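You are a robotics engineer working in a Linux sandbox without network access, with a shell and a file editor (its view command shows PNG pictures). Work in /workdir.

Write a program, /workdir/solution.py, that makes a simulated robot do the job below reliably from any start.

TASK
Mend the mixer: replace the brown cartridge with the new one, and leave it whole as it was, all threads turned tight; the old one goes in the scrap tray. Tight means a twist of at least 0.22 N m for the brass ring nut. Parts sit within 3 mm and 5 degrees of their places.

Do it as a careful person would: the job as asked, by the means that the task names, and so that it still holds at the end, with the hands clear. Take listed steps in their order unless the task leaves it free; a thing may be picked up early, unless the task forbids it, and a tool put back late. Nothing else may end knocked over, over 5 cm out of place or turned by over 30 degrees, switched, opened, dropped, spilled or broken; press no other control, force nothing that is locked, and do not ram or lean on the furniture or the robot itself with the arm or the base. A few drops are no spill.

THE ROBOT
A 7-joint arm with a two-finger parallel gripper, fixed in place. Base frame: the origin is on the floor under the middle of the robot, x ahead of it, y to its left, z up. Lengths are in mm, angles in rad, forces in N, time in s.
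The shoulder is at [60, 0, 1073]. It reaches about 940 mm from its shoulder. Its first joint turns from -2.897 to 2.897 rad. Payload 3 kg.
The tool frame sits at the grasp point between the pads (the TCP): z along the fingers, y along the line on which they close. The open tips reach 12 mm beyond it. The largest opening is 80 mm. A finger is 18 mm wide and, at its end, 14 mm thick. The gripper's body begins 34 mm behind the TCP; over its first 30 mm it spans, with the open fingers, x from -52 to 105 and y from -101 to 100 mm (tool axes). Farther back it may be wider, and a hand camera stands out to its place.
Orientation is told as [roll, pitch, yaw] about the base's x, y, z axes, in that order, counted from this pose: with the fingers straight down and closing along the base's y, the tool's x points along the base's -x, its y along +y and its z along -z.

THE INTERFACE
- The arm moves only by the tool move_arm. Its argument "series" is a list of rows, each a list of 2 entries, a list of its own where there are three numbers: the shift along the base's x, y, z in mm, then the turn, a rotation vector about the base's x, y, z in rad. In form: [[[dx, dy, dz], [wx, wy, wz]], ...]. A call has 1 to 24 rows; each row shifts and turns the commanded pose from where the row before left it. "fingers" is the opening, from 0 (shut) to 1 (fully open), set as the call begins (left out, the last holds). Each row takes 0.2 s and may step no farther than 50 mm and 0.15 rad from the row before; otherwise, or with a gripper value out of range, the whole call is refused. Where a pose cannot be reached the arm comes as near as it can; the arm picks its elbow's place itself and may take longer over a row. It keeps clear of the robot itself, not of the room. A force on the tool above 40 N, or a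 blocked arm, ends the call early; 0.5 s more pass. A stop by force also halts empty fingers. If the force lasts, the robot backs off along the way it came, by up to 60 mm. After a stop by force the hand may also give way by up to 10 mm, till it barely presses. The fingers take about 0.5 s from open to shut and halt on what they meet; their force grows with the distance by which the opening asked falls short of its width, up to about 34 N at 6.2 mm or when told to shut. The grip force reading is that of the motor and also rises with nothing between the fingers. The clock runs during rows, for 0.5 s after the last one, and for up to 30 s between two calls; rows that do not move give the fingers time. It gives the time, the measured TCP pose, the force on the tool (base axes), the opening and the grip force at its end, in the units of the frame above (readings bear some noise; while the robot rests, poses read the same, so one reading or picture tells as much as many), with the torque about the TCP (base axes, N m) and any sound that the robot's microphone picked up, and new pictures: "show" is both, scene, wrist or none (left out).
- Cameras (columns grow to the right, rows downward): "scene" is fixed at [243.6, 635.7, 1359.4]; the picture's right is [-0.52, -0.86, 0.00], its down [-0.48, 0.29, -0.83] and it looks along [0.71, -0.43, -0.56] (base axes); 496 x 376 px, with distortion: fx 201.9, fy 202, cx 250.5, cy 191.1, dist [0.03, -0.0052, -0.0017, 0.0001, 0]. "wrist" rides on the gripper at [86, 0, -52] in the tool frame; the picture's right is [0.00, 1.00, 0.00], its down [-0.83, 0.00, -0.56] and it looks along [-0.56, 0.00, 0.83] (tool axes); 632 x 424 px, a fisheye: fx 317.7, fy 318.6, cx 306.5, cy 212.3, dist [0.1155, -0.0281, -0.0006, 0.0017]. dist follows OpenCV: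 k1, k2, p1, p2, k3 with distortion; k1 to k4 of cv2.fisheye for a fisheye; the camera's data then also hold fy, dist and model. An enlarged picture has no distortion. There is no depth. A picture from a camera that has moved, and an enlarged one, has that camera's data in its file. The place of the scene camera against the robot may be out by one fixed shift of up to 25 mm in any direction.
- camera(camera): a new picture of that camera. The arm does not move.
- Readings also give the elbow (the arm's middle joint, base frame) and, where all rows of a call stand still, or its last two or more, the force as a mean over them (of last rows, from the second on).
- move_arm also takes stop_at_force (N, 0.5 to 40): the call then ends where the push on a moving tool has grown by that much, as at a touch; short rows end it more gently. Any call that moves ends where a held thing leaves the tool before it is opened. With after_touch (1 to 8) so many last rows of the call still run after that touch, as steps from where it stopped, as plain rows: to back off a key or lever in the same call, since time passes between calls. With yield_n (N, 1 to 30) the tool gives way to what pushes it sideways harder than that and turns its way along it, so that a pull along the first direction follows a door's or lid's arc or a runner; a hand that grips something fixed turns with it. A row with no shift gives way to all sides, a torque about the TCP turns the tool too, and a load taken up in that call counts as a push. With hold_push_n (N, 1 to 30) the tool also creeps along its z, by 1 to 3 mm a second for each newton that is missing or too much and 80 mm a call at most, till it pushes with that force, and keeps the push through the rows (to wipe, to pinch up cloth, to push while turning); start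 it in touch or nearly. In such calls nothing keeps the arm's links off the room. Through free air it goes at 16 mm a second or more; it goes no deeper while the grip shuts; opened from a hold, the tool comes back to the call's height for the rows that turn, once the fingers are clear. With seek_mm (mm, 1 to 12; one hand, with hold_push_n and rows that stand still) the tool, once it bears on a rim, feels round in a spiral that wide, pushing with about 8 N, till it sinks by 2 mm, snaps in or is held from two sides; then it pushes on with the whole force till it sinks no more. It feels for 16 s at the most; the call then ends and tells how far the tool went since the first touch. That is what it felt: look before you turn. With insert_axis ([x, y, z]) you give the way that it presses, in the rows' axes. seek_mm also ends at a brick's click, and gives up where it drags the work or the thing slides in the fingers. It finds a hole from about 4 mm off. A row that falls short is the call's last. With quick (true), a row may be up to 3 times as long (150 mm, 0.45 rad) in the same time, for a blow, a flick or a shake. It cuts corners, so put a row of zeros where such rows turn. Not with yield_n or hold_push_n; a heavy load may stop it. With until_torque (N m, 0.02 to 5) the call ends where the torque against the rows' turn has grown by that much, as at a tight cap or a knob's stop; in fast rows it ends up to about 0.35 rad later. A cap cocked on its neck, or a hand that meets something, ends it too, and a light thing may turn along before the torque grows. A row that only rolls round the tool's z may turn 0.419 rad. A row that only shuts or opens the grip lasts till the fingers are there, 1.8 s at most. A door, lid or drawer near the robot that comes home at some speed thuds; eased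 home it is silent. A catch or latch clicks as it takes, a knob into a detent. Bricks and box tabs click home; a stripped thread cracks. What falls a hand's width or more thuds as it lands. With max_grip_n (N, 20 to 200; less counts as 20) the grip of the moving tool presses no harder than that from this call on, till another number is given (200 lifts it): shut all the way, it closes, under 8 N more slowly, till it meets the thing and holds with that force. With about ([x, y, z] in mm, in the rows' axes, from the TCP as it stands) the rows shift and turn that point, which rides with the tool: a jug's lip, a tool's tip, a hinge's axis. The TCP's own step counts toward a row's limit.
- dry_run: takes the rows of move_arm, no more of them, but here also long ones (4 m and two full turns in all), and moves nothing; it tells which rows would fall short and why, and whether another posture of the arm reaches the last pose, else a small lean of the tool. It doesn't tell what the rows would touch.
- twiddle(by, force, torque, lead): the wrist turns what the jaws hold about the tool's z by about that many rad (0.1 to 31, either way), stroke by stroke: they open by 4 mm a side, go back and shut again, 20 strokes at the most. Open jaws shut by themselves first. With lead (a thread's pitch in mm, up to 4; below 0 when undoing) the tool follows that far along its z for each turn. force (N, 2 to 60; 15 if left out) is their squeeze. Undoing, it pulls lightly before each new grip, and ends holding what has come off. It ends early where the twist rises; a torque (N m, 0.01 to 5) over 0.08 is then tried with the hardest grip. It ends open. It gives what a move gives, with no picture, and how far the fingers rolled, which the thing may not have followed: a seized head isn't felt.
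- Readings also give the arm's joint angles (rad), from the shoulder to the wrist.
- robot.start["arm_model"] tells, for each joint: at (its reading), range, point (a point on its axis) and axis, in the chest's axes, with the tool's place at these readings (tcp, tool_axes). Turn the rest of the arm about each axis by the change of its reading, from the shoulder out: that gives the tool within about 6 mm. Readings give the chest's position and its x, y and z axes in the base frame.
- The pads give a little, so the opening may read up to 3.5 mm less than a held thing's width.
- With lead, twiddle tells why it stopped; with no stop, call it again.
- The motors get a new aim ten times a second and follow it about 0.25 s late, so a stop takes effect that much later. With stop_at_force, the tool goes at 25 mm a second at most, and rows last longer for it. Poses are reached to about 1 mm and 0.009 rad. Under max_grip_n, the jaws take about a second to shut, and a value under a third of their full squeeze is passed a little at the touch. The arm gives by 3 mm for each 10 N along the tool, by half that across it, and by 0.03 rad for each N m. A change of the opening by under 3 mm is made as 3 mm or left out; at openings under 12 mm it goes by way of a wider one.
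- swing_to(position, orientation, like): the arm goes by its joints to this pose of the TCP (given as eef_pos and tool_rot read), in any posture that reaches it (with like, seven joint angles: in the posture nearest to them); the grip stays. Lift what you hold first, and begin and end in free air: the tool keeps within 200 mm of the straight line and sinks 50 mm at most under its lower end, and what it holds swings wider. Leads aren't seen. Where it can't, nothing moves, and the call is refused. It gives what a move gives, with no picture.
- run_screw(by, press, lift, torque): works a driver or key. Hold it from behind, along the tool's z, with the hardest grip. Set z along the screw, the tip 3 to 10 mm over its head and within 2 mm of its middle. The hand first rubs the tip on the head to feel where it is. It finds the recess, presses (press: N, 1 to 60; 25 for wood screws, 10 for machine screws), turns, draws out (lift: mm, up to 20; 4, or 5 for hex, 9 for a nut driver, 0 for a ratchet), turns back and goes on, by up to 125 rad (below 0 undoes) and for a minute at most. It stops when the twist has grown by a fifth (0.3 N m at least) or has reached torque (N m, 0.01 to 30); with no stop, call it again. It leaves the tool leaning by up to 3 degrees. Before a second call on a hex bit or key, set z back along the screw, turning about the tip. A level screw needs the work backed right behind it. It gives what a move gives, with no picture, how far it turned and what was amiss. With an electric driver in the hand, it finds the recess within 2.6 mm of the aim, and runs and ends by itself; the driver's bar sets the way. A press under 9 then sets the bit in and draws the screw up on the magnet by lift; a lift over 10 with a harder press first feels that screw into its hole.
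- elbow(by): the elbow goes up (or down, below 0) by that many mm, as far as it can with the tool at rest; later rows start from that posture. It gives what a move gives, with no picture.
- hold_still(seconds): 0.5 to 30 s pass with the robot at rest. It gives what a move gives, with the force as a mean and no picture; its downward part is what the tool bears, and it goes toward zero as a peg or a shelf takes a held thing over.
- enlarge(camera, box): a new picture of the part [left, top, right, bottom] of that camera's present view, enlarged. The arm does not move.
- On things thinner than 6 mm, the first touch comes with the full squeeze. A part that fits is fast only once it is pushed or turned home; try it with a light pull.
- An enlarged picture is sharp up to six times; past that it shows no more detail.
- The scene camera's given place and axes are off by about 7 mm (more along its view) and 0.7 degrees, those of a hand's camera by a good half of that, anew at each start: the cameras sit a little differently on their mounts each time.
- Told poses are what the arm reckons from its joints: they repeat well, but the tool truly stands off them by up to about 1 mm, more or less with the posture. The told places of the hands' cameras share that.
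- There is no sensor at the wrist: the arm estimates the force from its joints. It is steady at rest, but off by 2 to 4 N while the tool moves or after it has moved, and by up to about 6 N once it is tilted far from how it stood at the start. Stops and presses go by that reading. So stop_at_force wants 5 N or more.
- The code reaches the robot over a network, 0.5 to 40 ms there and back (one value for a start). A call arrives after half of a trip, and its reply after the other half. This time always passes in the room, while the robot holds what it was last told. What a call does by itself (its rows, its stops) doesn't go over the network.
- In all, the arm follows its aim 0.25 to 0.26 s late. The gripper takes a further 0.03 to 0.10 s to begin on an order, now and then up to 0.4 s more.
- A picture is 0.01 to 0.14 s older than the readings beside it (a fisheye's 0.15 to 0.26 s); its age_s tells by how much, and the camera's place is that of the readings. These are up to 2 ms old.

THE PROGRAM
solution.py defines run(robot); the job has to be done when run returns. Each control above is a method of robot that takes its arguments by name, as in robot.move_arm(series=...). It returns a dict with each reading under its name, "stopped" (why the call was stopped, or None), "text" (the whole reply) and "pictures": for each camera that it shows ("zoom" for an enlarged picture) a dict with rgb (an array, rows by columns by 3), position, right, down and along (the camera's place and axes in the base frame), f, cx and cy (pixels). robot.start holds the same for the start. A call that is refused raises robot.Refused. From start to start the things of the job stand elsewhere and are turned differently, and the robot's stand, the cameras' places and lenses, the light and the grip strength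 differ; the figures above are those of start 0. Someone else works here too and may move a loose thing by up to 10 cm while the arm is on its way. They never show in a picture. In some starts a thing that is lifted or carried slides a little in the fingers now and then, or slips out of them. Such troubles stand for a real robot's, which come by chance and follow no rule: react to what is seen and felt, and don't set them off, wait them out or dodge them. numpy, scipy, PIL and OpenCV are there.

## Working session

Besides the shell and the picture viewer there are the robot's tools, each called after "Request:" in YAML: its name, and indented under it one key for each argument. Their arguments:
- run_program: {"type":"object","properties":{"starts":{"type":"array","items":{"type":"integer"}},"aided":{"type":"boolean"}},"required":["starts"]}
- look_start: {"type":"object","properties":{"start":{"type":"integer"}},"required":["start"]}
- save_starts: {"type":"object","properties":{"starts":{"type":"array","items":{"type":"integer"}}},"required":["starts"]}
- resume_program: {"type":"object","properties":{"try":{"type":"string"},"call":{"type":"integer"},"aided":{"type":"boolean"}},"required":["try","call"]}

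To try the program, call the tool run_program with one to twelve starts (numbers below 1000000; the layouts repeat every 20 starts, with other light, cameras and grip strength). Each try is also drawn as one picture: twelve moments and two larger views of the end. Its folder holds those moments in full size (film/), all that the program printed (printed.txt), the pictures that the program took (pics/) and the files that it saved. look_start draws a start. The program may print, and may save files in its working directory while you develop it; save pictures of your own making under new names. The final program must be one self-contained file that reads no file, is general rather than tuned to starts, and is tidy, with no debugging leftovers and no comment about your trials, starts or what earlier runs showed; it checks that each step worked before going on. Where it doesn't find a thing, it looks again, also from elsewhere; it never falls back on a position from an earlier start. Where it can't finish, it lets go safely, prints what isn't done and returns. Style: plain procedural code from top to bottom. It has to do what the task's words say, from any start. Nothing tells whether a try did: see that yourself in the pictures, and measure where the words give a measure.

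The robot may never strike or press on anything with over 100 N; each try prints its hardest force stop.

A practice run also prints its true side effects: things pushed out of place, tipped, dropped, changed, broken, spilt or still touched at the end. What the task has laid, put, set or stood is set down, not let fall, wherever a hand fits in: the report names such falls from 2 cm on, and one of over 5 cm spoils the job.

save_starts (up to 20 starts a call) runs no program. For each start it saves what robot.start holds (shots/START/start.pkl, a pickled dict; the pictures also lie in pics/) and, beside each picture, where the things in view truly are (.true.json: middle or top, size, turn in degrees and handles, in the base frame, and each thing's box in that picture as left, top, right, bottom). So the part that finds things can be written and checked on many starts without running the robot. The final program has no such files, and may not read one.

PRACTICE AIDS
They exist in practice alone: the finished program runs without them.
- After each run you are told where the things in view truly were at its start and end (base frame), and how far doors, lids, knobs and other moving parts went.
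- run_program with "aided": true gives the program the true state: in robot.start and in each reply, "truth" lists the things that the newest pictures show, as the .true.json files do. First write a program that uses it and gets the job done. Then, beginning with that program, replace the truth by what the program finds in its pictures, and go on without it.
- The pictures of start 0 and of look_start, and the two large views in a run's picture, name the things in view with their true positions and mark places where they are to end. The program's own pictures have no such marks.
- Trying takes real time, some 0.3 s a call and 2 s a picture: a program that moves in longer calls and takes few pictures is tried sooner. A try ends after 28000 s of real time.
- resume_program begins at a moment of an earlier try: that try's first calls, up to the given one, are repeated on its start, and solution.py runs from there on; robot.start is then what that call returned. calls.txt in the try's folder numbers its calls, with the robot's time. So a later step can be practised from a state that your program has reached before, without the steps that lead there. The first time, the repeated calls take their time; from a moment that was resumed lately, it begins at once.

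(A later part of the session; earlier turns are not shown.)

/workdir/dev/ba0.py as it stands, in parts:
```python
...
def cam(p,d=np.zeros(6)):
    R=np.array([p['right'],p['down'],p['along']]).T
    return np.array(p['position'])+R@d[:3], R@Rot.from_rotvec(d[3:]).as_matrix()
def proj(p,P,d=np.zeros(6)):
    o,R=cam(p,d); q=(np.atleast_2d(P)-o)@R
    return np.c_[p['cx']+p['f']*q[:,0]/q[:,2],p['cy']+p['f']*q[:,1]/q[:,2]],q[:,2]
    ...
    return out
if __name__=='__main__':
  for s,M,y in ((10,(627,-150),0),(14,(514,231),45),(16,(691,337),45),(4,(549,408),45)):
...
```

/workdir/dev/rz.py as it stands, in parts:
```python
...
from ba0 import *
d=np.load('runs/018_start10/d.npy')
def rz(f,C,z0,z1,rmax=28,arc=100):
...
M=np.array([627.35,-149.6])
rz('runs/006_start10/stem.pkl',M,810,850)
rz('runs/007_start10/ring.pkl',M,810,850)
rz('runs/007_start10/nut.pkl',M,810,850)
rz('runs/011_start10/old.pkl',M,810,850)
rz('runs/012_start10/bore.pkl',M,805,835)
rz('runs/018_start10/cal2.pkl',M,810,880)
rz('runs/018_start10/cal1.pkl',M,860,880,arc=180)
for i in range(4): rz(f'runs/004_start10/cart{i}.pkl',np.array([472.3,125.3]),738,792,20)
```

```bash
cd /workdir
cat > dev/meas.py <<'EOF'
import pickle,cv2,numpy as np,sys
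sys.path.insert(0,'dev')
from ba0 import *
d=np.load('runs/018_start10/d.npy')
def unwrap(f,C,z0,half=30,sc=14):
    """picture warped to the plane z0, for reading off radii"""
    p=pickle.load(open(f,'rb')); g=np.arange(-half,half,1/sc)
    X,Y=np.meshgrid(g,g)
    P=np.c_[C[0]-Y.ravel(),C[1]-X.ravel(),np.full(X.size,z0)]
    u=proj(p,P,d)[0].reshape(len(g),len(g),2).astype(np.float32)
    return cv2.remap(p['rgb'],u[...,0],u[...,1],cv2.INTER_CUBIC)
def circle_fit(f,C,r,z,a0,a1,rng=.35,free='rz',draw=None):
    p=pickle.load(open(f,'rb')); im=cv2.GaussianBlur(p['rgb'].astype(np.float32),(0,0),.8)
    o,R=cam(p,d); az=np.arctan2(*(o[:2]-C)[::-1])
    a=az+np.radians(np.r_[np.linspace(a0,a1,60),-np.linspace(a0,a1,60)])
    def pts(x,da=0): return proj(p,np.c_[C[0]+x[2]+x[0]*np.cos(a+da),C[1]+x[3]+x[0]*np.sin(a+da),0*a+740+x[1]],d)
    x=np.array([r,z,0,0.]); idx=['rzxy'.index(c) for c in free]
    for it in range(6):
        u,zz=pts(x); t=pts(x,.01)[0]-u; n=np.c_[t[:,1],-t[:,0]]; n/=np.linalg.norm(n,axis=1)[:,None]
        k=max(2,int(rng*p['f']/zz.mean())); s=np.arange(-k-1,k+1.01,.25)
        q=(u[:,None]+s[None,:,None]*n[:,None]).astype(np.float32)
        v=cv2.remap(im,q[...,0],q[...,1],cv2.INTER_CUBIC); g=np.linalg.norm(v[:,8:]-v[:,:-8],axis=2); j=g.argmax(1); e=u+s[4:-4][j][:,None]*n
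        def res(y):
            xx=x.copy(); xx[idx]=y; return ((pts(xx)[0]-e)*n).sum(1)
        o_=least_squares(res,x[idx],loss='cauchy',f_scale=.5); x[idx]=o_.x
    print(f.split('/')[-1],(r,z),'->',np.round(x,2),'inl',np.mean(abs(o_.fun)<1).round(2))
    return x
def overlay(f,C,circ,scale=1.5):
    p=pickle.load(open(f,'rb')); im=cv2.resize(p['rgb'],None,fx=scale,fy=scale,interpolation=cv2.INTER_CUBIC)
    a=np.linspace(0,6.283,90)
    for r,z in circ:
        u=proj(p,np.c_[C[0]+r*np.cos(a),C[1]+r*np.sin(a),0*a+740+z],d)[0]
        for q in u: cv2.circle(im,tuple(np.round(((q+.5)*scale-.5)*8).astype(int)),8,(0,255,0),-1,cv2.LINE_AA,3)
    return im[::-1,::-1,::-1]
M=np.array([627.35,-149.6])
if __name__=='__main__':
    A=overlay('runs/012_start10/bore.pkl',M,[(20.5,84),(18.7,84),(17.8,83),(24.5,74),(20.5,74)])
    B=overlay('runs/007_start10/nut.pkl',M,[(23,92),(23.6,91.3),(12.7,92),(11.5,104),(12,103.5)])
    C_=overlay('runs/006_start10/stem.pkl',M,[(17.3,105),(19.7,105),(26,93),(26,74)])
    D=overlay('runs/004_start10/cart2.pkl',np.array([472.3,125.3]),[(17.5,0),(17.5,6),(17.5,30),(16.8,31),(12,45.4),(11.4,46)])
    cv2.imwrite('pics/m.png',np.vstack([np.hstack([A,B]),np.hstack([C_,D])]))
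EOF
python3 dev/meas.py
```

```text
(no output)
```

View /workdir/pics/m.png

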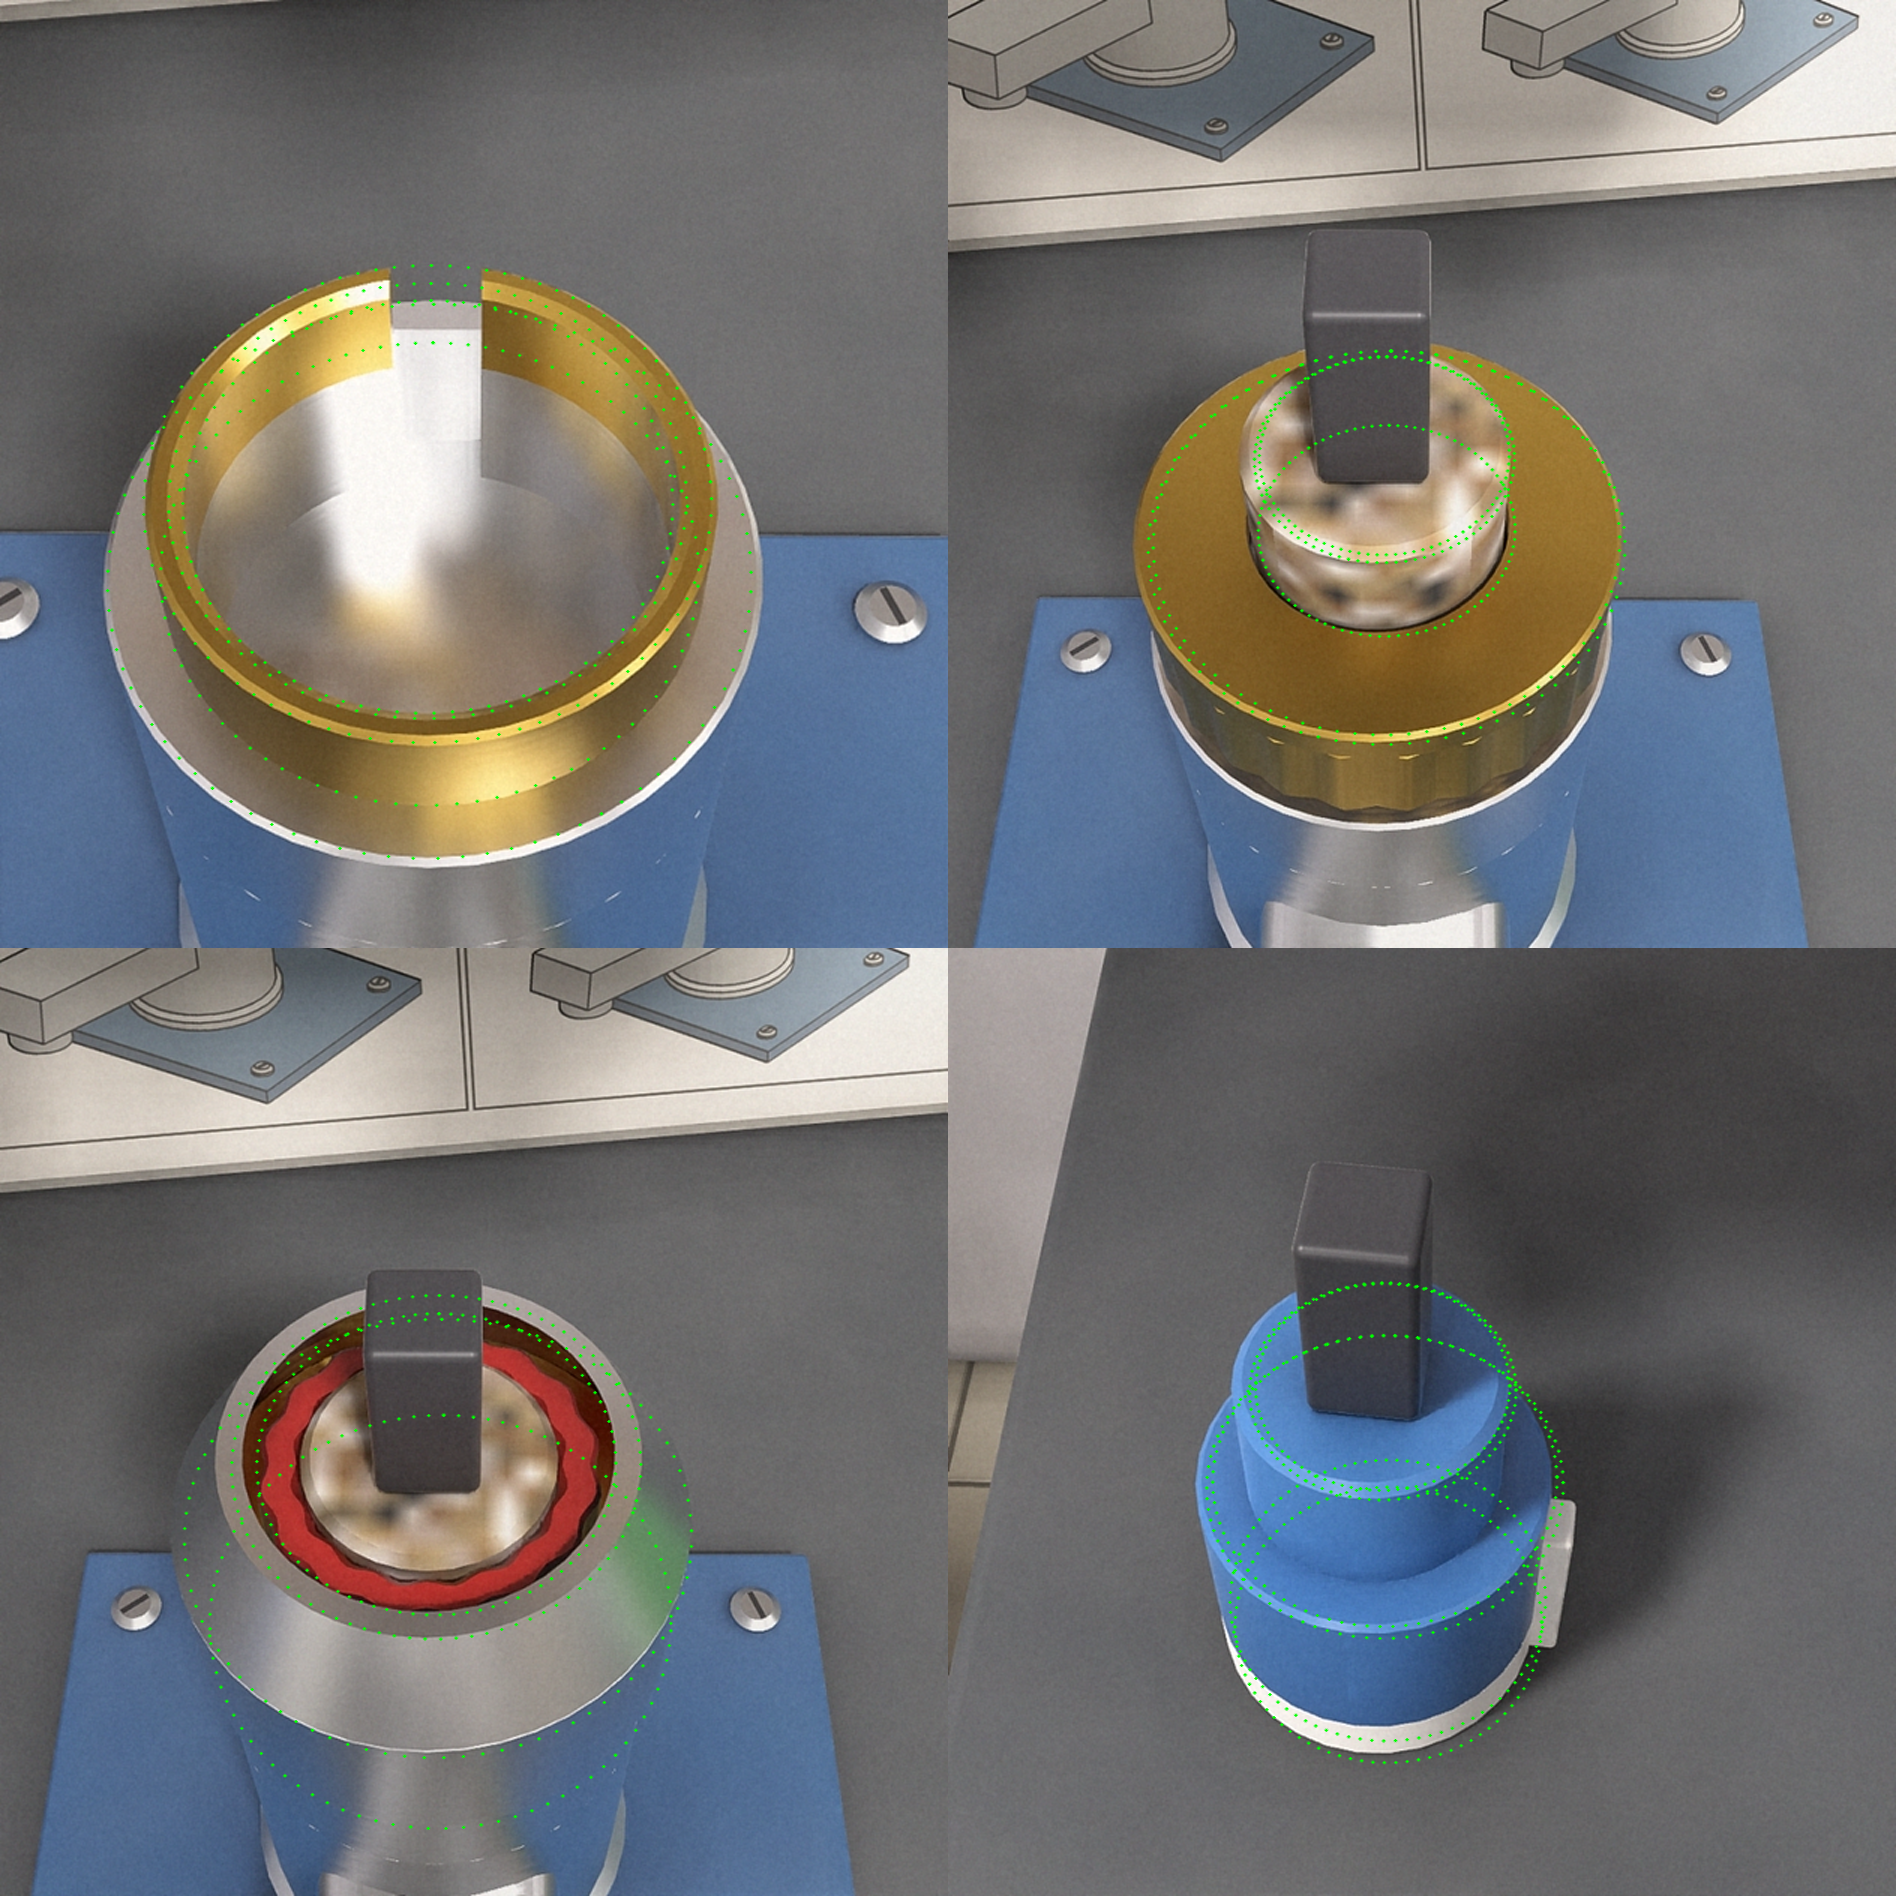

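```bash
cd /workdir; python3 - <<'EOF'
import sys; sys.path.insert(0,'dev')
from meas import *
A=unwrap('runs/007_start10/ringdown.pkl',np.array([507.5,-50]),750,22,20)
B=unwrap('runs/018_start10/cal0.pkl',np.array([600,-149.6]),877,55,8)
for im,sc,half in ((A,20,22),(B,8,55)):
    for k in range(-half//5*5+5,half,5):
        c=int((k+half)*sc); im[c,::4]=(0,255,0); im[::4,c]=(0,255,0)
C=pickle.load(open('runs/018_start10/cal2.pkl','rb'))['rgb'][::-1,::-1]
D=pickle.load(open('runs/013_start10/newheld.pkl','rb'))['rgb'][::-1,::-1]
cv2.imwrite('pics/m.png',np.vstack([np.hstack([A,B]),np.hstack([cv2.resize(C,(880,880)),cv2.resize(D,(880,880))])])[:,:,::-1])
EOF
```

```text
(no output)
```

View /workdir/pics/m.png

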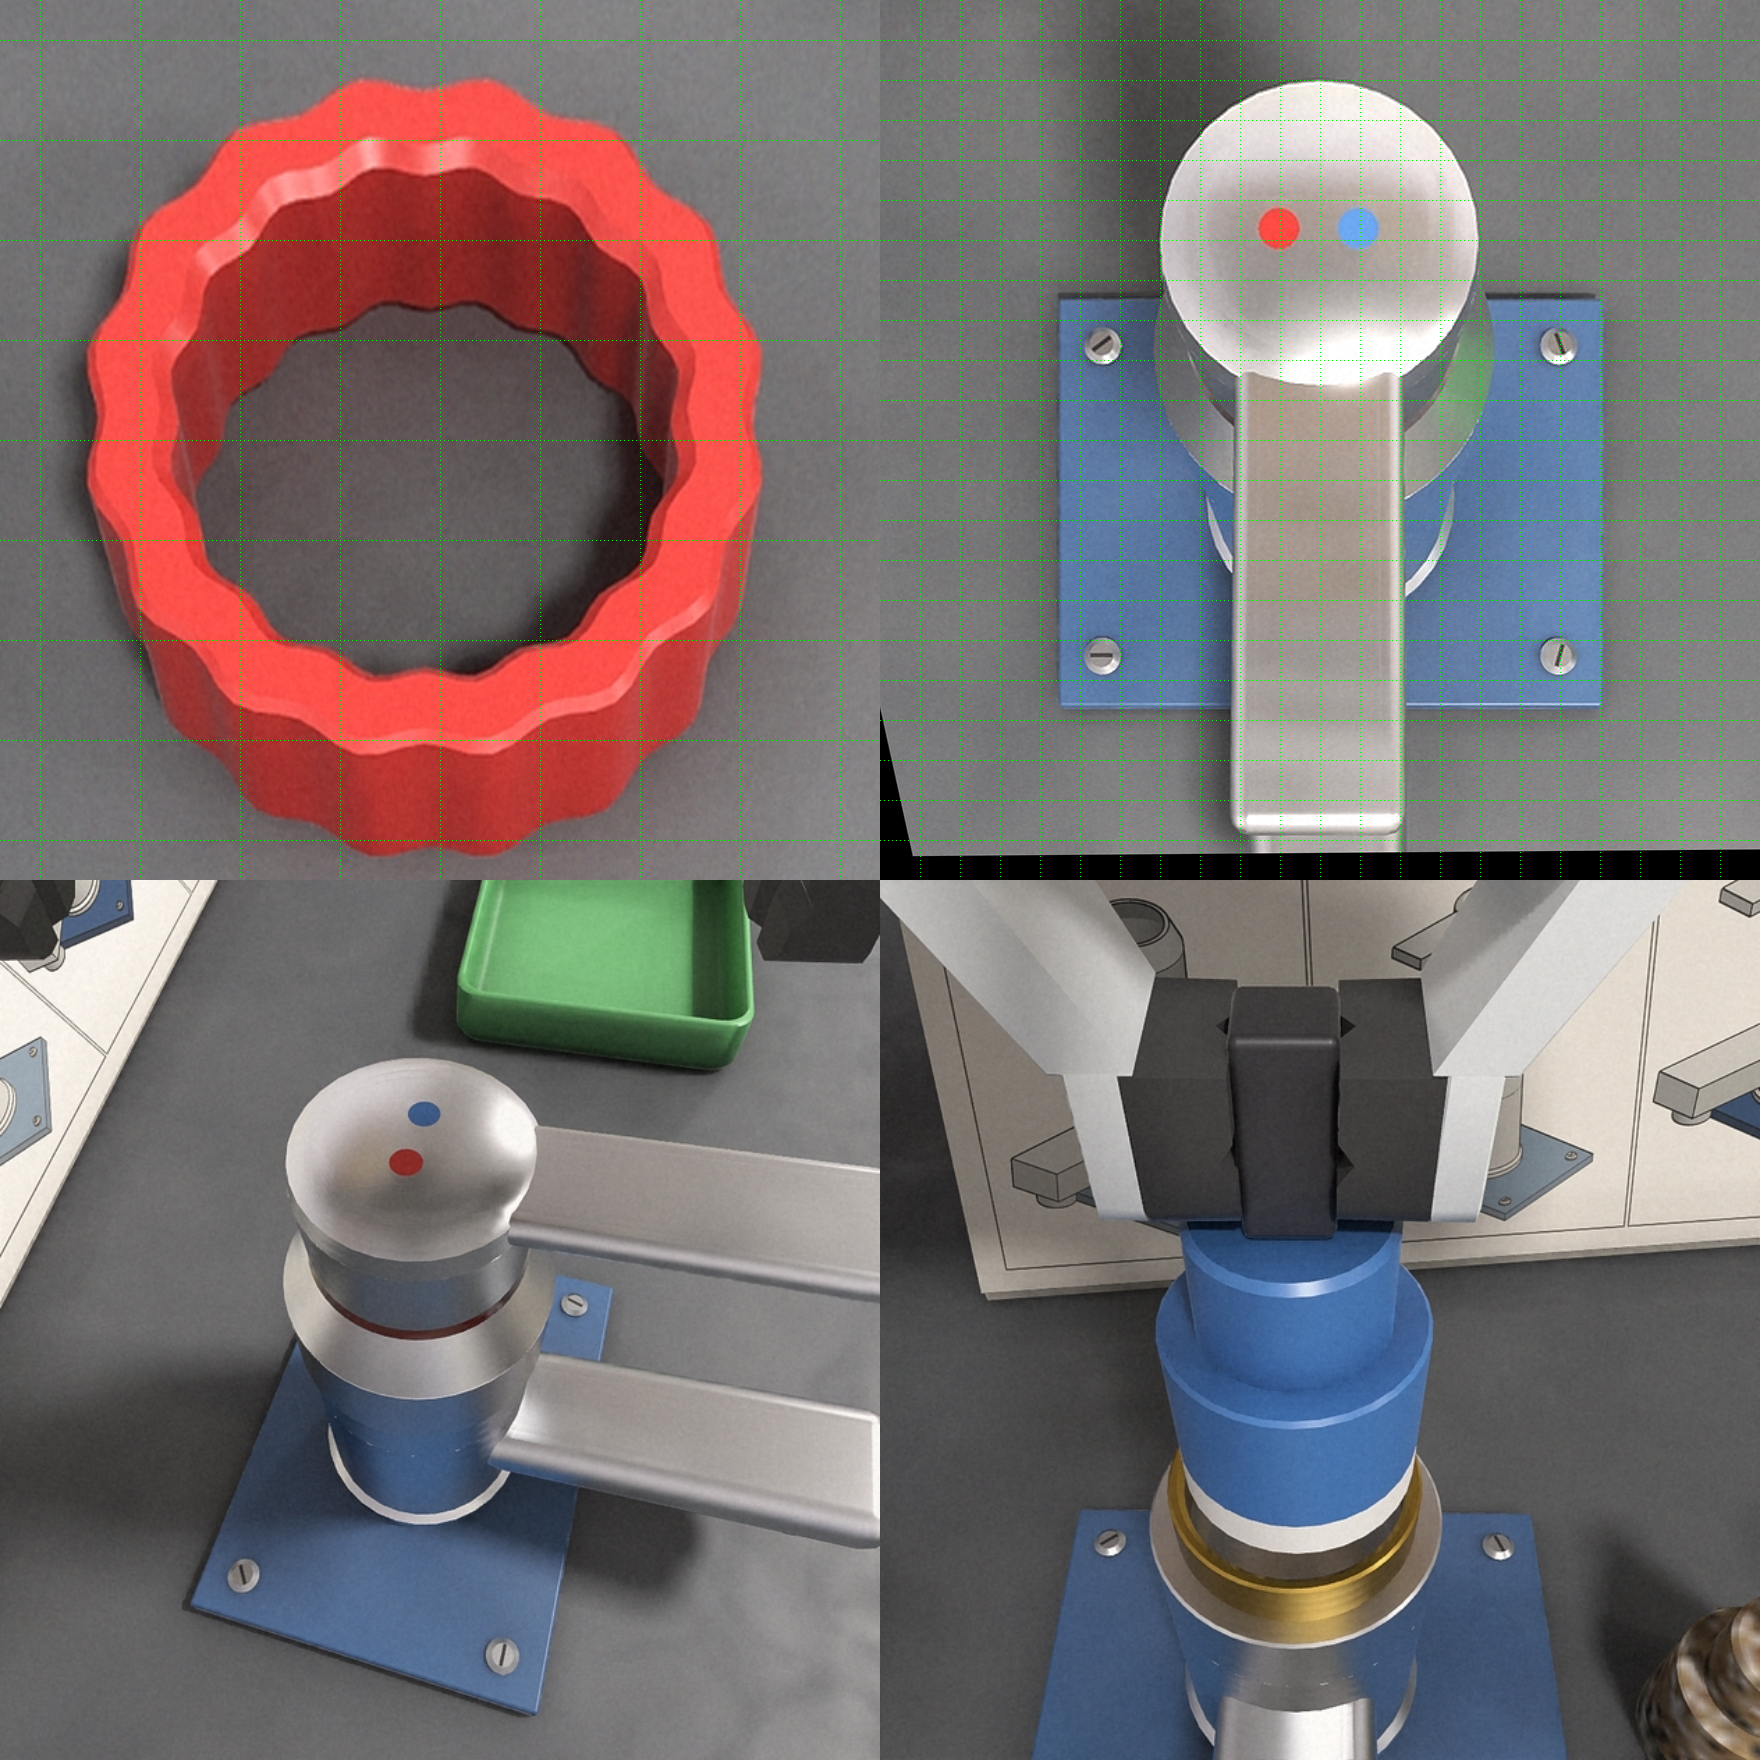

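```bash
cd /workdir; mkdir -p src; cat > src/10_head.py <<'EOF'
"""Mend the mixer: take it apart, swap the cartridge, and put it together again.

Lengths are in mm and angles in rad. A pose is a 4 x 4 matrix. A part's frame lies in the
middle of its underside with z up and x towards the back of the mixer, so the cartridge's key
points along +x and the lever's handle along -x. A heading is the tool's yaw with the fingers
down; the hand camera then looks along it.
"""
import cv2
import numpy as np
from scipy import ndimage
from scipy.optimize import least_squares, minimize
from scipy.spatial.transform import Rotation

# profile: the turned outline as (radius, height); rims: its corners that show as edges;
# lobes: number and relative depth of the flutes; bars: straight edges; blocks: solid boxes;
# seat: height of the underside above the bench when fitted; grip: TCP above the underside.
PARTS = {
    "lever": dict(
        profile=[(0, 0), (20.0, 0), (20.6, 20.0), (20.2, 24.2), (12.0, 26.3), (0, 27.0)],
        rims=[1, 3], bars=[((-24, 10, 23.2), (-73, 10, 29.0)), ((-24, -10, 23.2), (-73, -10, 29.0)),
                           ((-76.5, -8, 30.0), (-76.5, 8, 30.0))],
        blocks=[((-50, -9.5, 19), (-15, 9.5, 23.5)), ((-75, -9.5, 24), (-50, 9.5, 26.5))],
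        seat=108, grip=20, width=40.5, height=31, radius=21),
    "dome": dict(
        profile=[(24.0, 0), (26.0, 0), (26.0, 19.0), (19.7, 31.0), (17.3, 31.0), (24.0, 18.0)],
        rims=[0, 1, 2, 3, 4], seat=74, grip=19, width=51.3, height=31, radius=26),
    "ring": dict(
        profile=[(12.8, 0), (16.6, 0), (16.6, 9.5), (16.1, 10), (13.5, 10), (12.8, 9.3)],
        rims=[0, 1, 2, 3, 4, 5], lobes=(16, 0.025),
        seat=92, grip=14, width=32.7, height=10, radius=17),
    "nut": dict(
        profile=[(20.8, 0), (23.5, 0), (23.5, 15.3), (22.9, 16), (12.6, 16), (12.6, 13), (20.8, 13)],
        rims=[1, 2, 3, 4, 5], seat=76, grip=15, width=47.3, height=16, radius=24),
    "cartridge": dict(
        profile=[(0, 0), (17.5, 0), (17.5, 6.0), (17.5, 30.2), (16.7, 31), (12.0, 31), (12.0, 45.2),
                 (11.2, 46), (0, 46)],
        rims=[1, 2, 3, 4, 6, 7], blocks=[((-4.6, -4.6, 46), (4.6, 4.6, 67.6))],
        seat=58, grip=60, width=9.9, height=68, radius=18),
    "body": dict(
        profile=[(17.8, 58), (25, 58), (25, 73.4), (24.4, 74), (20.5, 74), (20.5, 83.5), (20.0, 84),
                 (18.7, 84), (17.8, 83)],
        rims=[2, 3, 5, 6, 7, 8], seat=0, height=84, radius=25),
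}
EOF
cat > src/30_fit.py <<'EOF'
# ---------------------------------------------------------------- geometry

def pose(position, yaw=0.0, pitch=0.0, roll=0.0):
    result = np.eye(4)
    result[:3, :3] = Rotation.from_euler("xyz", [roll, pitch, yaw]).as_matrix()
    result[:3, 3] = position
    return result


def carry_points(frame, points):
    return np.asarray(points, float) @ frame[:3, :3].T + frame[:3, 3]


def project(picture, points):
    """Pixels of base-frame points in a picture, and their depth along its view."""
    frame = picture["frame"]
    local = (np.asarray(points, float) - frame[:3, 3]) @ frame[:3, :3]
    depth = local[..., 2]
    if picture.get("model") == "fisheye":
        across = np.hypot(local[..., 0], local[..., 1]) + 1e-9
        angle = np.arctan2(across, depth)
        bent = angle * np.polyval([*picture["dist"][::-1], 1], angle ** 2)
        flat = local[..., :2] * (bent / across)[..., None]
    else:
        flat = local[..., :2] / np.maximum(depth, 1)[..., None]
    focal = [picture["f"], picture.get("fy", picture["f"])]
    return flat * focal + [picture["cx"], picture["cy"]], depth


def sample(image, pixels, outside=0.0):
    """The image's values at an array of pixels with two leading axes."""
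    return cv2.remap(image, pixels.astype(np.float32), None, cv2.INTER_LINEAR,
                     borderMode=cv2.BORDER_CONSTANT, borderValue=(outside,) * 4)


# ---------------------------------------------------------------- fitting a part's edges

def is_hidden(part, points, eye):
    """Which points of a part the part itself hides from the eye (both in its frame)."""
    solid = np.zeros((1000, 400), np.uint8)
    cv2.fillPoly(solid, [np.round(np.array(part["profile"]) * 10 + [0, 20]).astype(np.int32)], 1)
    solid = cv2.erode(solid, np.ones((3, 3), np.uint8))
    rays = eye - points
    rays /= np.linalg.norm(rays, axis=1)[:, None]
    path = points[:, None] + rays[:, None] * np.r_[0.3, 0.6, np.arange(1, 80)][:, None]
    count, depth = part.get("lobes", (0, 0))
    radius = np.hypot(path[..., 0], path[..., 1])
    radius /= 1 - depth * np.cos(count * np.arctan2(path[..., 1], path[..., 0]))
    inside = sample(solid, np.stack([radius * 10, path[..., 2] * 10 + 20], -1)) > 0
    for low, high in part.get("blocks", []):
        inside |= np.all((path > low) & (path < high), axis=-1)
    return inside.any(axis=1)


def visible_edges(part, eye):
    """Points on the edges that the eye sees of a part, and a point a step along from each."""
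    count, depth = part.get("lobes", (0, 0))
    curves = []
    for radius, height in np.array(part["profile"])[part["rims"]]:
        angles = np.linspace(0, 2 * np.pi, int(radius * 6), endpoint=False) + [[0], [0.01]]
        radii = radius * (1 - depth * np.cos(count * angles))
        curves.append(np.stack([radii * np.cos(angles), radii * np.sin(angles), 0 * angles + height], -1))
    bars = list(part.get("bars", []))
    for (r0, z0), (r1, z1) in zip(part["profile"], part["profile"][1:]):
        if z1 - z0 > 3 and abs(r1 - r0) < 1 and np.hypot(*eye[:2]) > r0 + 5 and not count:
            for side in (-1, 1):
                angle = np.arctan2(eye[1], eye[0]) + side * np.arccos(r0 / np.hypot(*eye[:2]))
                c, s = np.cos(angle), np.sin(angle)
                bars.append(((r0 * c, r0 * s, z0 + 1), (r1 * c, r1 * s, z1 - 1)))
    for start, end in np.array(bars, float).reshape(-1, 2, 3):
        steps = np.linspace(0, 1, int(np.linalg.norm(end - start)) + 1) + [[0], [0.01]]
        curves.append(start + steps[..., None] * (end - start))
    edges = np.concatenate(curves, axis=1)
    return edges[:, ~is_hidden(part, edges[0], eye)]


def edge_lines(picture):
    """The picture's edges as thin lines; each pixel holds twice its edge's angle as a vector."""
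    image = cv2.GaussianBlur(np.sqrt(picture["rgb"].astype(np.float32)), (0, 0), 1.2)
    dx, dy = cv2.Sobel(image, -1, 1, 0), cv2.Sobel(image, -1, 0, 1)
    xx, xy, yy = (dx * dx).sum(2), (dx * dy).sum(2), (dy * dy).sum(2)
    angle = 0.5 * np.arctan2(2 * xy, xx - yy)
    strength = np.sqrt(np.hypot(xx - yy, 2 * xy))
    strength /= np.median(strength) + 0.05
    scaled = np.minimum(strength, 300) * 100
    thin = cv2.Canny((scaled * np.cos(angle)).astype(np.int16), (scaled * np.sin(angle)).astype(np.int16),
                     200, 350, L2gradient=True) > 0
    weight = thin * strength / (strength + 3)
    return np.stack([weight * np.cos(2 * angle), weight * np.sin(2 * angle)], -1).astype(np.float32)


def edge_match(picture, field, edges, poses):
    """For each pose, how well the edges fall on like-directed lines of the picture (0 to 1)."""
    pixels = project(picture, np.einsum("nij,aej->anei", poses[:, :3, :3], edges) + poses[:, None, :3, 3])[0]
    du, dv = np.moveaxis(pixels[1] - pixels[0], -1, 0)
    found = sample(field, pixels[0])
    agreement = (found[..., 0] * (dv * dv - du * du) - found[..., 1] * 2 * du * dv) / (du * du + dv * dv + 1e-12)
    return np.clip(agreement, -0.2, 1.1).mean(axis=1)


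def fit_part(picture, part, guess, search, spread):
    """The pose near the guess at which the part's edges match the picture best, and the match.

    A change of pose is a shift along the guess's x, y, z and a turn about them. `search` lists
    the changes to begin from; `spread` tells how freely each of the six may vary, 0 for not.
    """
    spread = np.array(spread, float)
    free = spread > 0
    unit = np.array([1, 1, 1, 0.04, 0.04, 0.04])
    middle = pose([0, 0, part["height"] / 2])
    lines = edge_lines(picture)
    pixels_per_mm = picture["f"] / project(picture, guess[:3, 3])[1]

    def field_for(blur):
        sigma = max(blur * pixels_per_mm, 1.0)
        return cv2.GaussianBlur(lines, (0, 0), sigma) * sigma * 2.5

    def poses_for(changes):
        moves = np.tile(np.eye(4), (len(changes), 1, 1))
        moves[:, :3, :3] = Rotation.from_rotvec(changes[:, 3:]).as_matrix()
        moves[:, :3, 3] = changes[:, :3]
        return guess @ middle @ moves @ np.linalg.inv(middle)

    def edges_for(change):
        return visible_edges(part, (np.linalg.inv(poses_for(change[None])[0]) @ picture["frame"])[:3, 3])

    def climb(change, field, edges, blur):
        def loss(x):
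            changes = np.tile(change, (1 + 2 * len(x), 1))
            steps = np.vstack([0 * x, 0.2 * np.eye(len(x)), -0.2 * np.eye(len(x))])
            changes[:, free] += (x + steps) * unit[free] * blur
            value = (0.002 * ((changes[:, free] / spread[free]) ** 2).sum(1)
                     - edge_match(picture, field, edges, poses_for(changes)))
            return 10 * value[0], 10 * (value[1:1 + len(x)] - value[1 + len(x):]) / 0.4
        best = minimize(loss, np.zeros(free.sum()), jac=True, method="BFGS", options=dict(maxiter=25, gtol=0.01))
        change = change.copy()
        change[free] += best.x * unit[free] * blur
        return change, -best.fun / 10

    search = np.array(search, float)
    field, edges = field_for(0.8), edges_for(np.zeros(6))[:, ::3]
    matches = np.concatenate([edge_match(picture, field, edges, poses_for(batch))
                              for batch in np.array_split(search, len(search) // 2000 + 1)])
    starts = []
    for change in search[np.argsort(-matches)[:400]]:
        if len(starts) < 8 and all(np.linalg.norm((change - other) / unit) > 2.2 for other in starts):
            starts.append(change)
    for blur, keep in ((0.5, 5), (0.25, 3), (0.13, 1)):
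        field = field_for(blur)
        climbed = sorted((climb(change, field, edges_for(change), blur) for change in starts), key=lambda c: -c[1])
        starts = [change for change, _ in climbed[:keep]]
    best = poses_for(np.array(starts))
    return best[0], edge_match(picture, field_for(0.2), edges_for(starts[0]), best)[0]


def grid(x=(0,), y=(0,), z=(0,), roll=(0,), pitch=(0,), yaw=(0,)):
    return np.stack(np.meshgrid(x, y, z, roll, pitch, yaw), -1).reshape(-1, 6)


def span(reach, step):
    return np.arange(-reach, reach + step / 2, step)


EOF
cat > dev/tv.py <<'EOF'
import pickle,time,sys
exec(open('/workdir/src/10_head.py').read()); exec(open('/workdir/src/30_fit.py').read())
def load(f,d):
    p=pickle.load(open(f,'rb')); F=np.eye(4); F[:3,:3]=np.array([p['right'],p['down'],p['along']]).T; F[:3,3]=p['position']
    D=np.eye(4); D[:3,:3]=Rotation.from_rotvec(d[3:]).as_matrix(); D[:3,3]=d[:3]
    p['frame']=F@D; return p
def draw(p,part,T,scale=1.0,label=''):
    im=cv2.resize(p['rgb'],None,fx=scale,fy=scale,interpolation=cv2.INTER_CUBIC if scale>=1 else cv2.INTER_AREA).copy()
    e=visible_edges(part,(np.linalg.inv(T)@p['frame'])[:3,3])[0]
    for q in project(p,carry_points(T,e))[0]: cv2.circle(im,tuple(np.round(((q+.5)*scale-.5)*8).astype(int)),6,(0,255,0),-1,cv2.LINE_AA,3)
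    im=np.ascontiguousarray(im[::-1,::-1,::-1]); cv2.putText(im,label,(4,16),0,.5,(0,255,255),1); return im
def mont(ims,n,f='/workdir/pics/m.png'):
    h=max(i.shape[0] for i in ims); w=max(i.shape[1] for i in ims); M=np.zeros((h*((len(ims)+n-1)//n),w*n,3),np.uint8)
    for k,i in enumerate(ims): M[k//n*h:k//n*h+i.shape[0],k%n*w:k%n*w+i.shape[1]]=i
    cv2.imwrite(f,M)
def desc(T): return np.round(T[:3,3],2),np.round(np.degrees(Rotation.from_matrix(T[:3,:3]).as_euler('xyz')),1)
def tune(name,data,fixed=(),rounds=2):
    """data: list of (picture, pose). Adjust each rim's r,z to the pictures."""
    part=PARTS[name]; prof=np.array(part['profile'],float)
    F=[]
    for p,T in data:
        s=max(1,0.12*p['f']/project(p,T[:3,3])[1]); F.append(cv2.GaussianBlur(edge_lines(p),(0,0),s)*s*2.5)
    for k in part['rims']:
        one=dict(part,rims=[k],bars=[],profile=[tuple(a) for a in prof]); sc=0
        drs=span(.5,.05); dzs=span(.8,.05)
        for (p,T),f in zip(data,F):
            e=visible_edges(one,(np.linalg.inv(T)@p['frame'])[:3,3]); e=e[:,abs(e[0,:,2]-prof[k,1])+abs(e[1,:,2]-prof[k,1])<1e-6]
            if e.shape[1]<5: continue
            P=np.array([T@np.array([[1+a/prof[k,0],0,0,0],[0,1+a/prof[k,0],0,0],[0,0,1,b],[0,0,0,1]]) for a in drs for b in dzs])
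            sc=sc+edge_match(p,f,e,P).reshape(len(drs),len(dzs))/len(data)
        if np.ndim(sc)==0: print(name,k,'unseen'); continue
        i,j=np.unravel_index(sc.argmax(),sc.shape); j0=len(dzs)//2
        print(name,k,prof[k],'->',np.round(prof[k]+[drs[i],dzs[j]],2),sc.max().round(2),' z fixed:',(prof[k,0]+drs[sc[:,j0].argmax()]).round(2),sc[:,j0].max().round(2),' now',sc[len(drs)//2,j0].round(2))
EOF
cat > dev/t1.py <<'EOF'
exec(open('dev/tv.py').read())
d=np.load('runs/018_start10/d.npy')
C=[('cartridge',f'004_start10/cart{i}',(472,125,740),-.1) for i in range(4)]+[('dome','007_start10/dome',(521,-261,740),0),('dome','006_start10/stem',(627,-150,814),0),('ring','007_start10/ringdown',(507,-50,740),0),('ring','007_start10/ring',(627,-150,832),0),('nut','007_start10/nut',(627,-150,816),0),('nut','011_start10/nutdown',(631,59,740),0),('body','012_start10/bore',(627,-150,740),0)]+[('lever',f'018_start10/cal{i}',(627,-150,848),0) for i in (1,2,4,6)]
ims=[];D={}
for n,f,P,y in C:
    p=load(f'runs/{f}.pkl',d); t=time.time()
    T,s=fit_part(p,PARTS[n],pose(P,y),grid(span(10,1),span(10,1)),[20,20,0,0,0,1 if n in('ring','lever') else 0])
    print(n,f,*desc(T),round(s,2),round(time.time()-t,1)); ims.append(draw(p,PARTS[n],T,.6,f'{s:.2f}')); D.setdefault(n,[]).append((p,T))
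mont(ims,5)
for n in D: tune(n,D[n])
EOF
python3 dev/t1.py
```

```text
cartridge 004_start10/cart0 [470.53 125.68 740.  ] [ 0.   0.  -5.7] 0.38 0.3
cartridge 004_start10/cart1 [470.89 125.66 740.  ] [ 0.   0.  -5.7] 0.4 0.6
cartridge 004_start10/cart2 [471.15 125.61 740.  ] [ 0.   0.  -5.7] 0.43 0.5
cartridge 004_start10/cart3 [470.68 125.19 740.  ] [ 0.   0.  -5.7] 0.39 0.4
dome 007_start10/dome [ 520.03 -260.08  740.  ] [0. 0. 0.] 0.33 0.5
dome 006_start10/stem [ 628.26 -147.95  814.  ] [0. 0. 0.] 0.25 0.6
ring 007_start10/ringdown [508.9  -49.17 740.  ] [0.  0.  0.3] 0.6 0.7
ring 007_start10/ring [ 627.93 -150.03  832.  ] [0.  0.  0.3] 0.45 0.7
nut 007_start10/nut [ 627.53 -149.11  816.  ] [0. 0. 0.] 0.32 0.7
nut 011_start10/nutdown [630.64  58.71 740.  ] [0. 0. 0.] 0.3 0.5
body 012_start10/bore [ 627.32 -149.87  740.  ] [0. 0. 0.] 0.47 0.7
lever 018_start10/cal1 [ 627.69 -149.71  848.  ] [0.  0.  0.2] 0.49 0.7
lever 018_start10/cal2 [ 627.59 -149.42  848.  ] [0.  0.  1.6] 0.45 0.8
lever 018_start10/cal4 [ 627.55 -149.47  848.  ] [0.  0.  0.3] 0.56 0.7
lever 018_start10/cal6 [ 627.29 -149.62  848.  ] [0.  0.  0.6] 0.52 0.6
cartridge 1 [17.5  0. ] -> [17.25  0.8 ] 0.71  z fixed: 17.0 0.59  now 0.35
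cartridge 2 [17.5  6. ] -> [17.   6.8] 0.45  z fixed: 17.0 0.3  now 0.15
cartridge 3 [17.5 30.2] -> [17.55 30.45] 0.73  z fixed: 17.5 0.69  now 0.69
cartridge 4 [16.7 31. ] -> [17.1  31.55] 0.5  z fixed: 16.9 0.43  now 0.25
cartridge 6 [12.  45.2] -> [12.5 46. ] 0.7  z fixed: 12.15 0.35  now 0.3
cartridge 7 [11.2 46. ] -> [11.4 46.8] 0.34  z fixed: 11.0 0.17  now 0.15
dome 0 [24.  0.] -> [23.6  0.8] 0.26  z fixed: 24.2 0.24  now 0.21
dome 1 [26.  0.] -> [26.05 -0.8 ] 0.09  z fixed: 26.2 0.07  now 0.06
dome 2 [26. 19.] -> [25.9 18.4] 0.33  z fixed: 26.0 0.32  now 0.32
dome 3 [19.7 31. ] -> [19.85 30.95] 0.26  z fixed: 19.85 0.26  now 0.21
dome 4 [17.3 31. ] -> [17.25 30.9 ] 0.41  z fixed: 17.25 0.4  now 0.4
ring 0 [12.8  0. ] -> [12.75  0.55] 0.37  z fixed: 13.05 0.31  now 0.17
ring 1 [16.6  0. ] -> [16.75  0.05] 0.77  z fixed: 16.75 0.76  now 0.56
ring 2 [16.6  9.5] -> [16.8   9.65] 0.76  z fixed: 16.8 0.67  now 0.41
ring 3 [16.1 10. ] -> [16.3 10.3] 0.54  z fixed: 16.6 0.41  now 0.26
ring 4 [13.5 10. ] -> [13.45 10.3 ] 0.6  z fixed: 13.5 0.46  now 0.46
ring 5 [12.8  9.3] -> [12.7   9.35] 0.57  z fixed: 12.7 0.56  now 0.48
nut 1 [23.5  0. ] -> [23.5  0. ] 0.34  z fixed: 23.5 0.34  now 0.34
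nut 2 [23.5 15.3] -> [23.8 16.1] 0.4  z fixed: 23.5 0.3  now 0.3
nut 3 [22.9 16. ] -> [23.4 16.8] 0.32  z fixed: 23.0 0.2  now 0.18
nut 4 [12.6 16. ] -> [12.7 16.8] 0.38  z fixed: 12.4 0.35  now 0.27
nut 5 [12.6 13. ] -> [13.1 13.8] 0.22  z fixed: 13.1 0.12  now 0.07
body 2 [25.  73.4] -> [25.1  73.95] 0.83  z fixed: 24.95 0.69  now 0.68
body 3 [24.4 74. ] -> [24.55 74.4 ] 0.79  z fixed: 24.5 0.6  now 0.55
body 5 [20.5 83.5] -> [20.65 83.85] 0.75  z fixed: 20.6 0.5  now 0.44
body 6 [20. 84.] -> [20.15 84.5 ] 0.68  z fixed: 20.5 0.44  now 0.34
body 7 [18.7 84. ] -> [19.05 84.45] 0.63  z fixed: 18.2 0.29  now 0.12
body 8 [17.8 83. ] -> [18.   83.45] 0.71  z fixed: 18.25 0.42  now 0.33
lever 1 [20.  0.] -> [20.5 -0.8] 0.48  z fixed: 19.8 0.36  now 0.32
lever 3 [20.2 24.2] -> [20.4  23.95] 0.67  z fixed: 20.35 0.64  now 0.57
```

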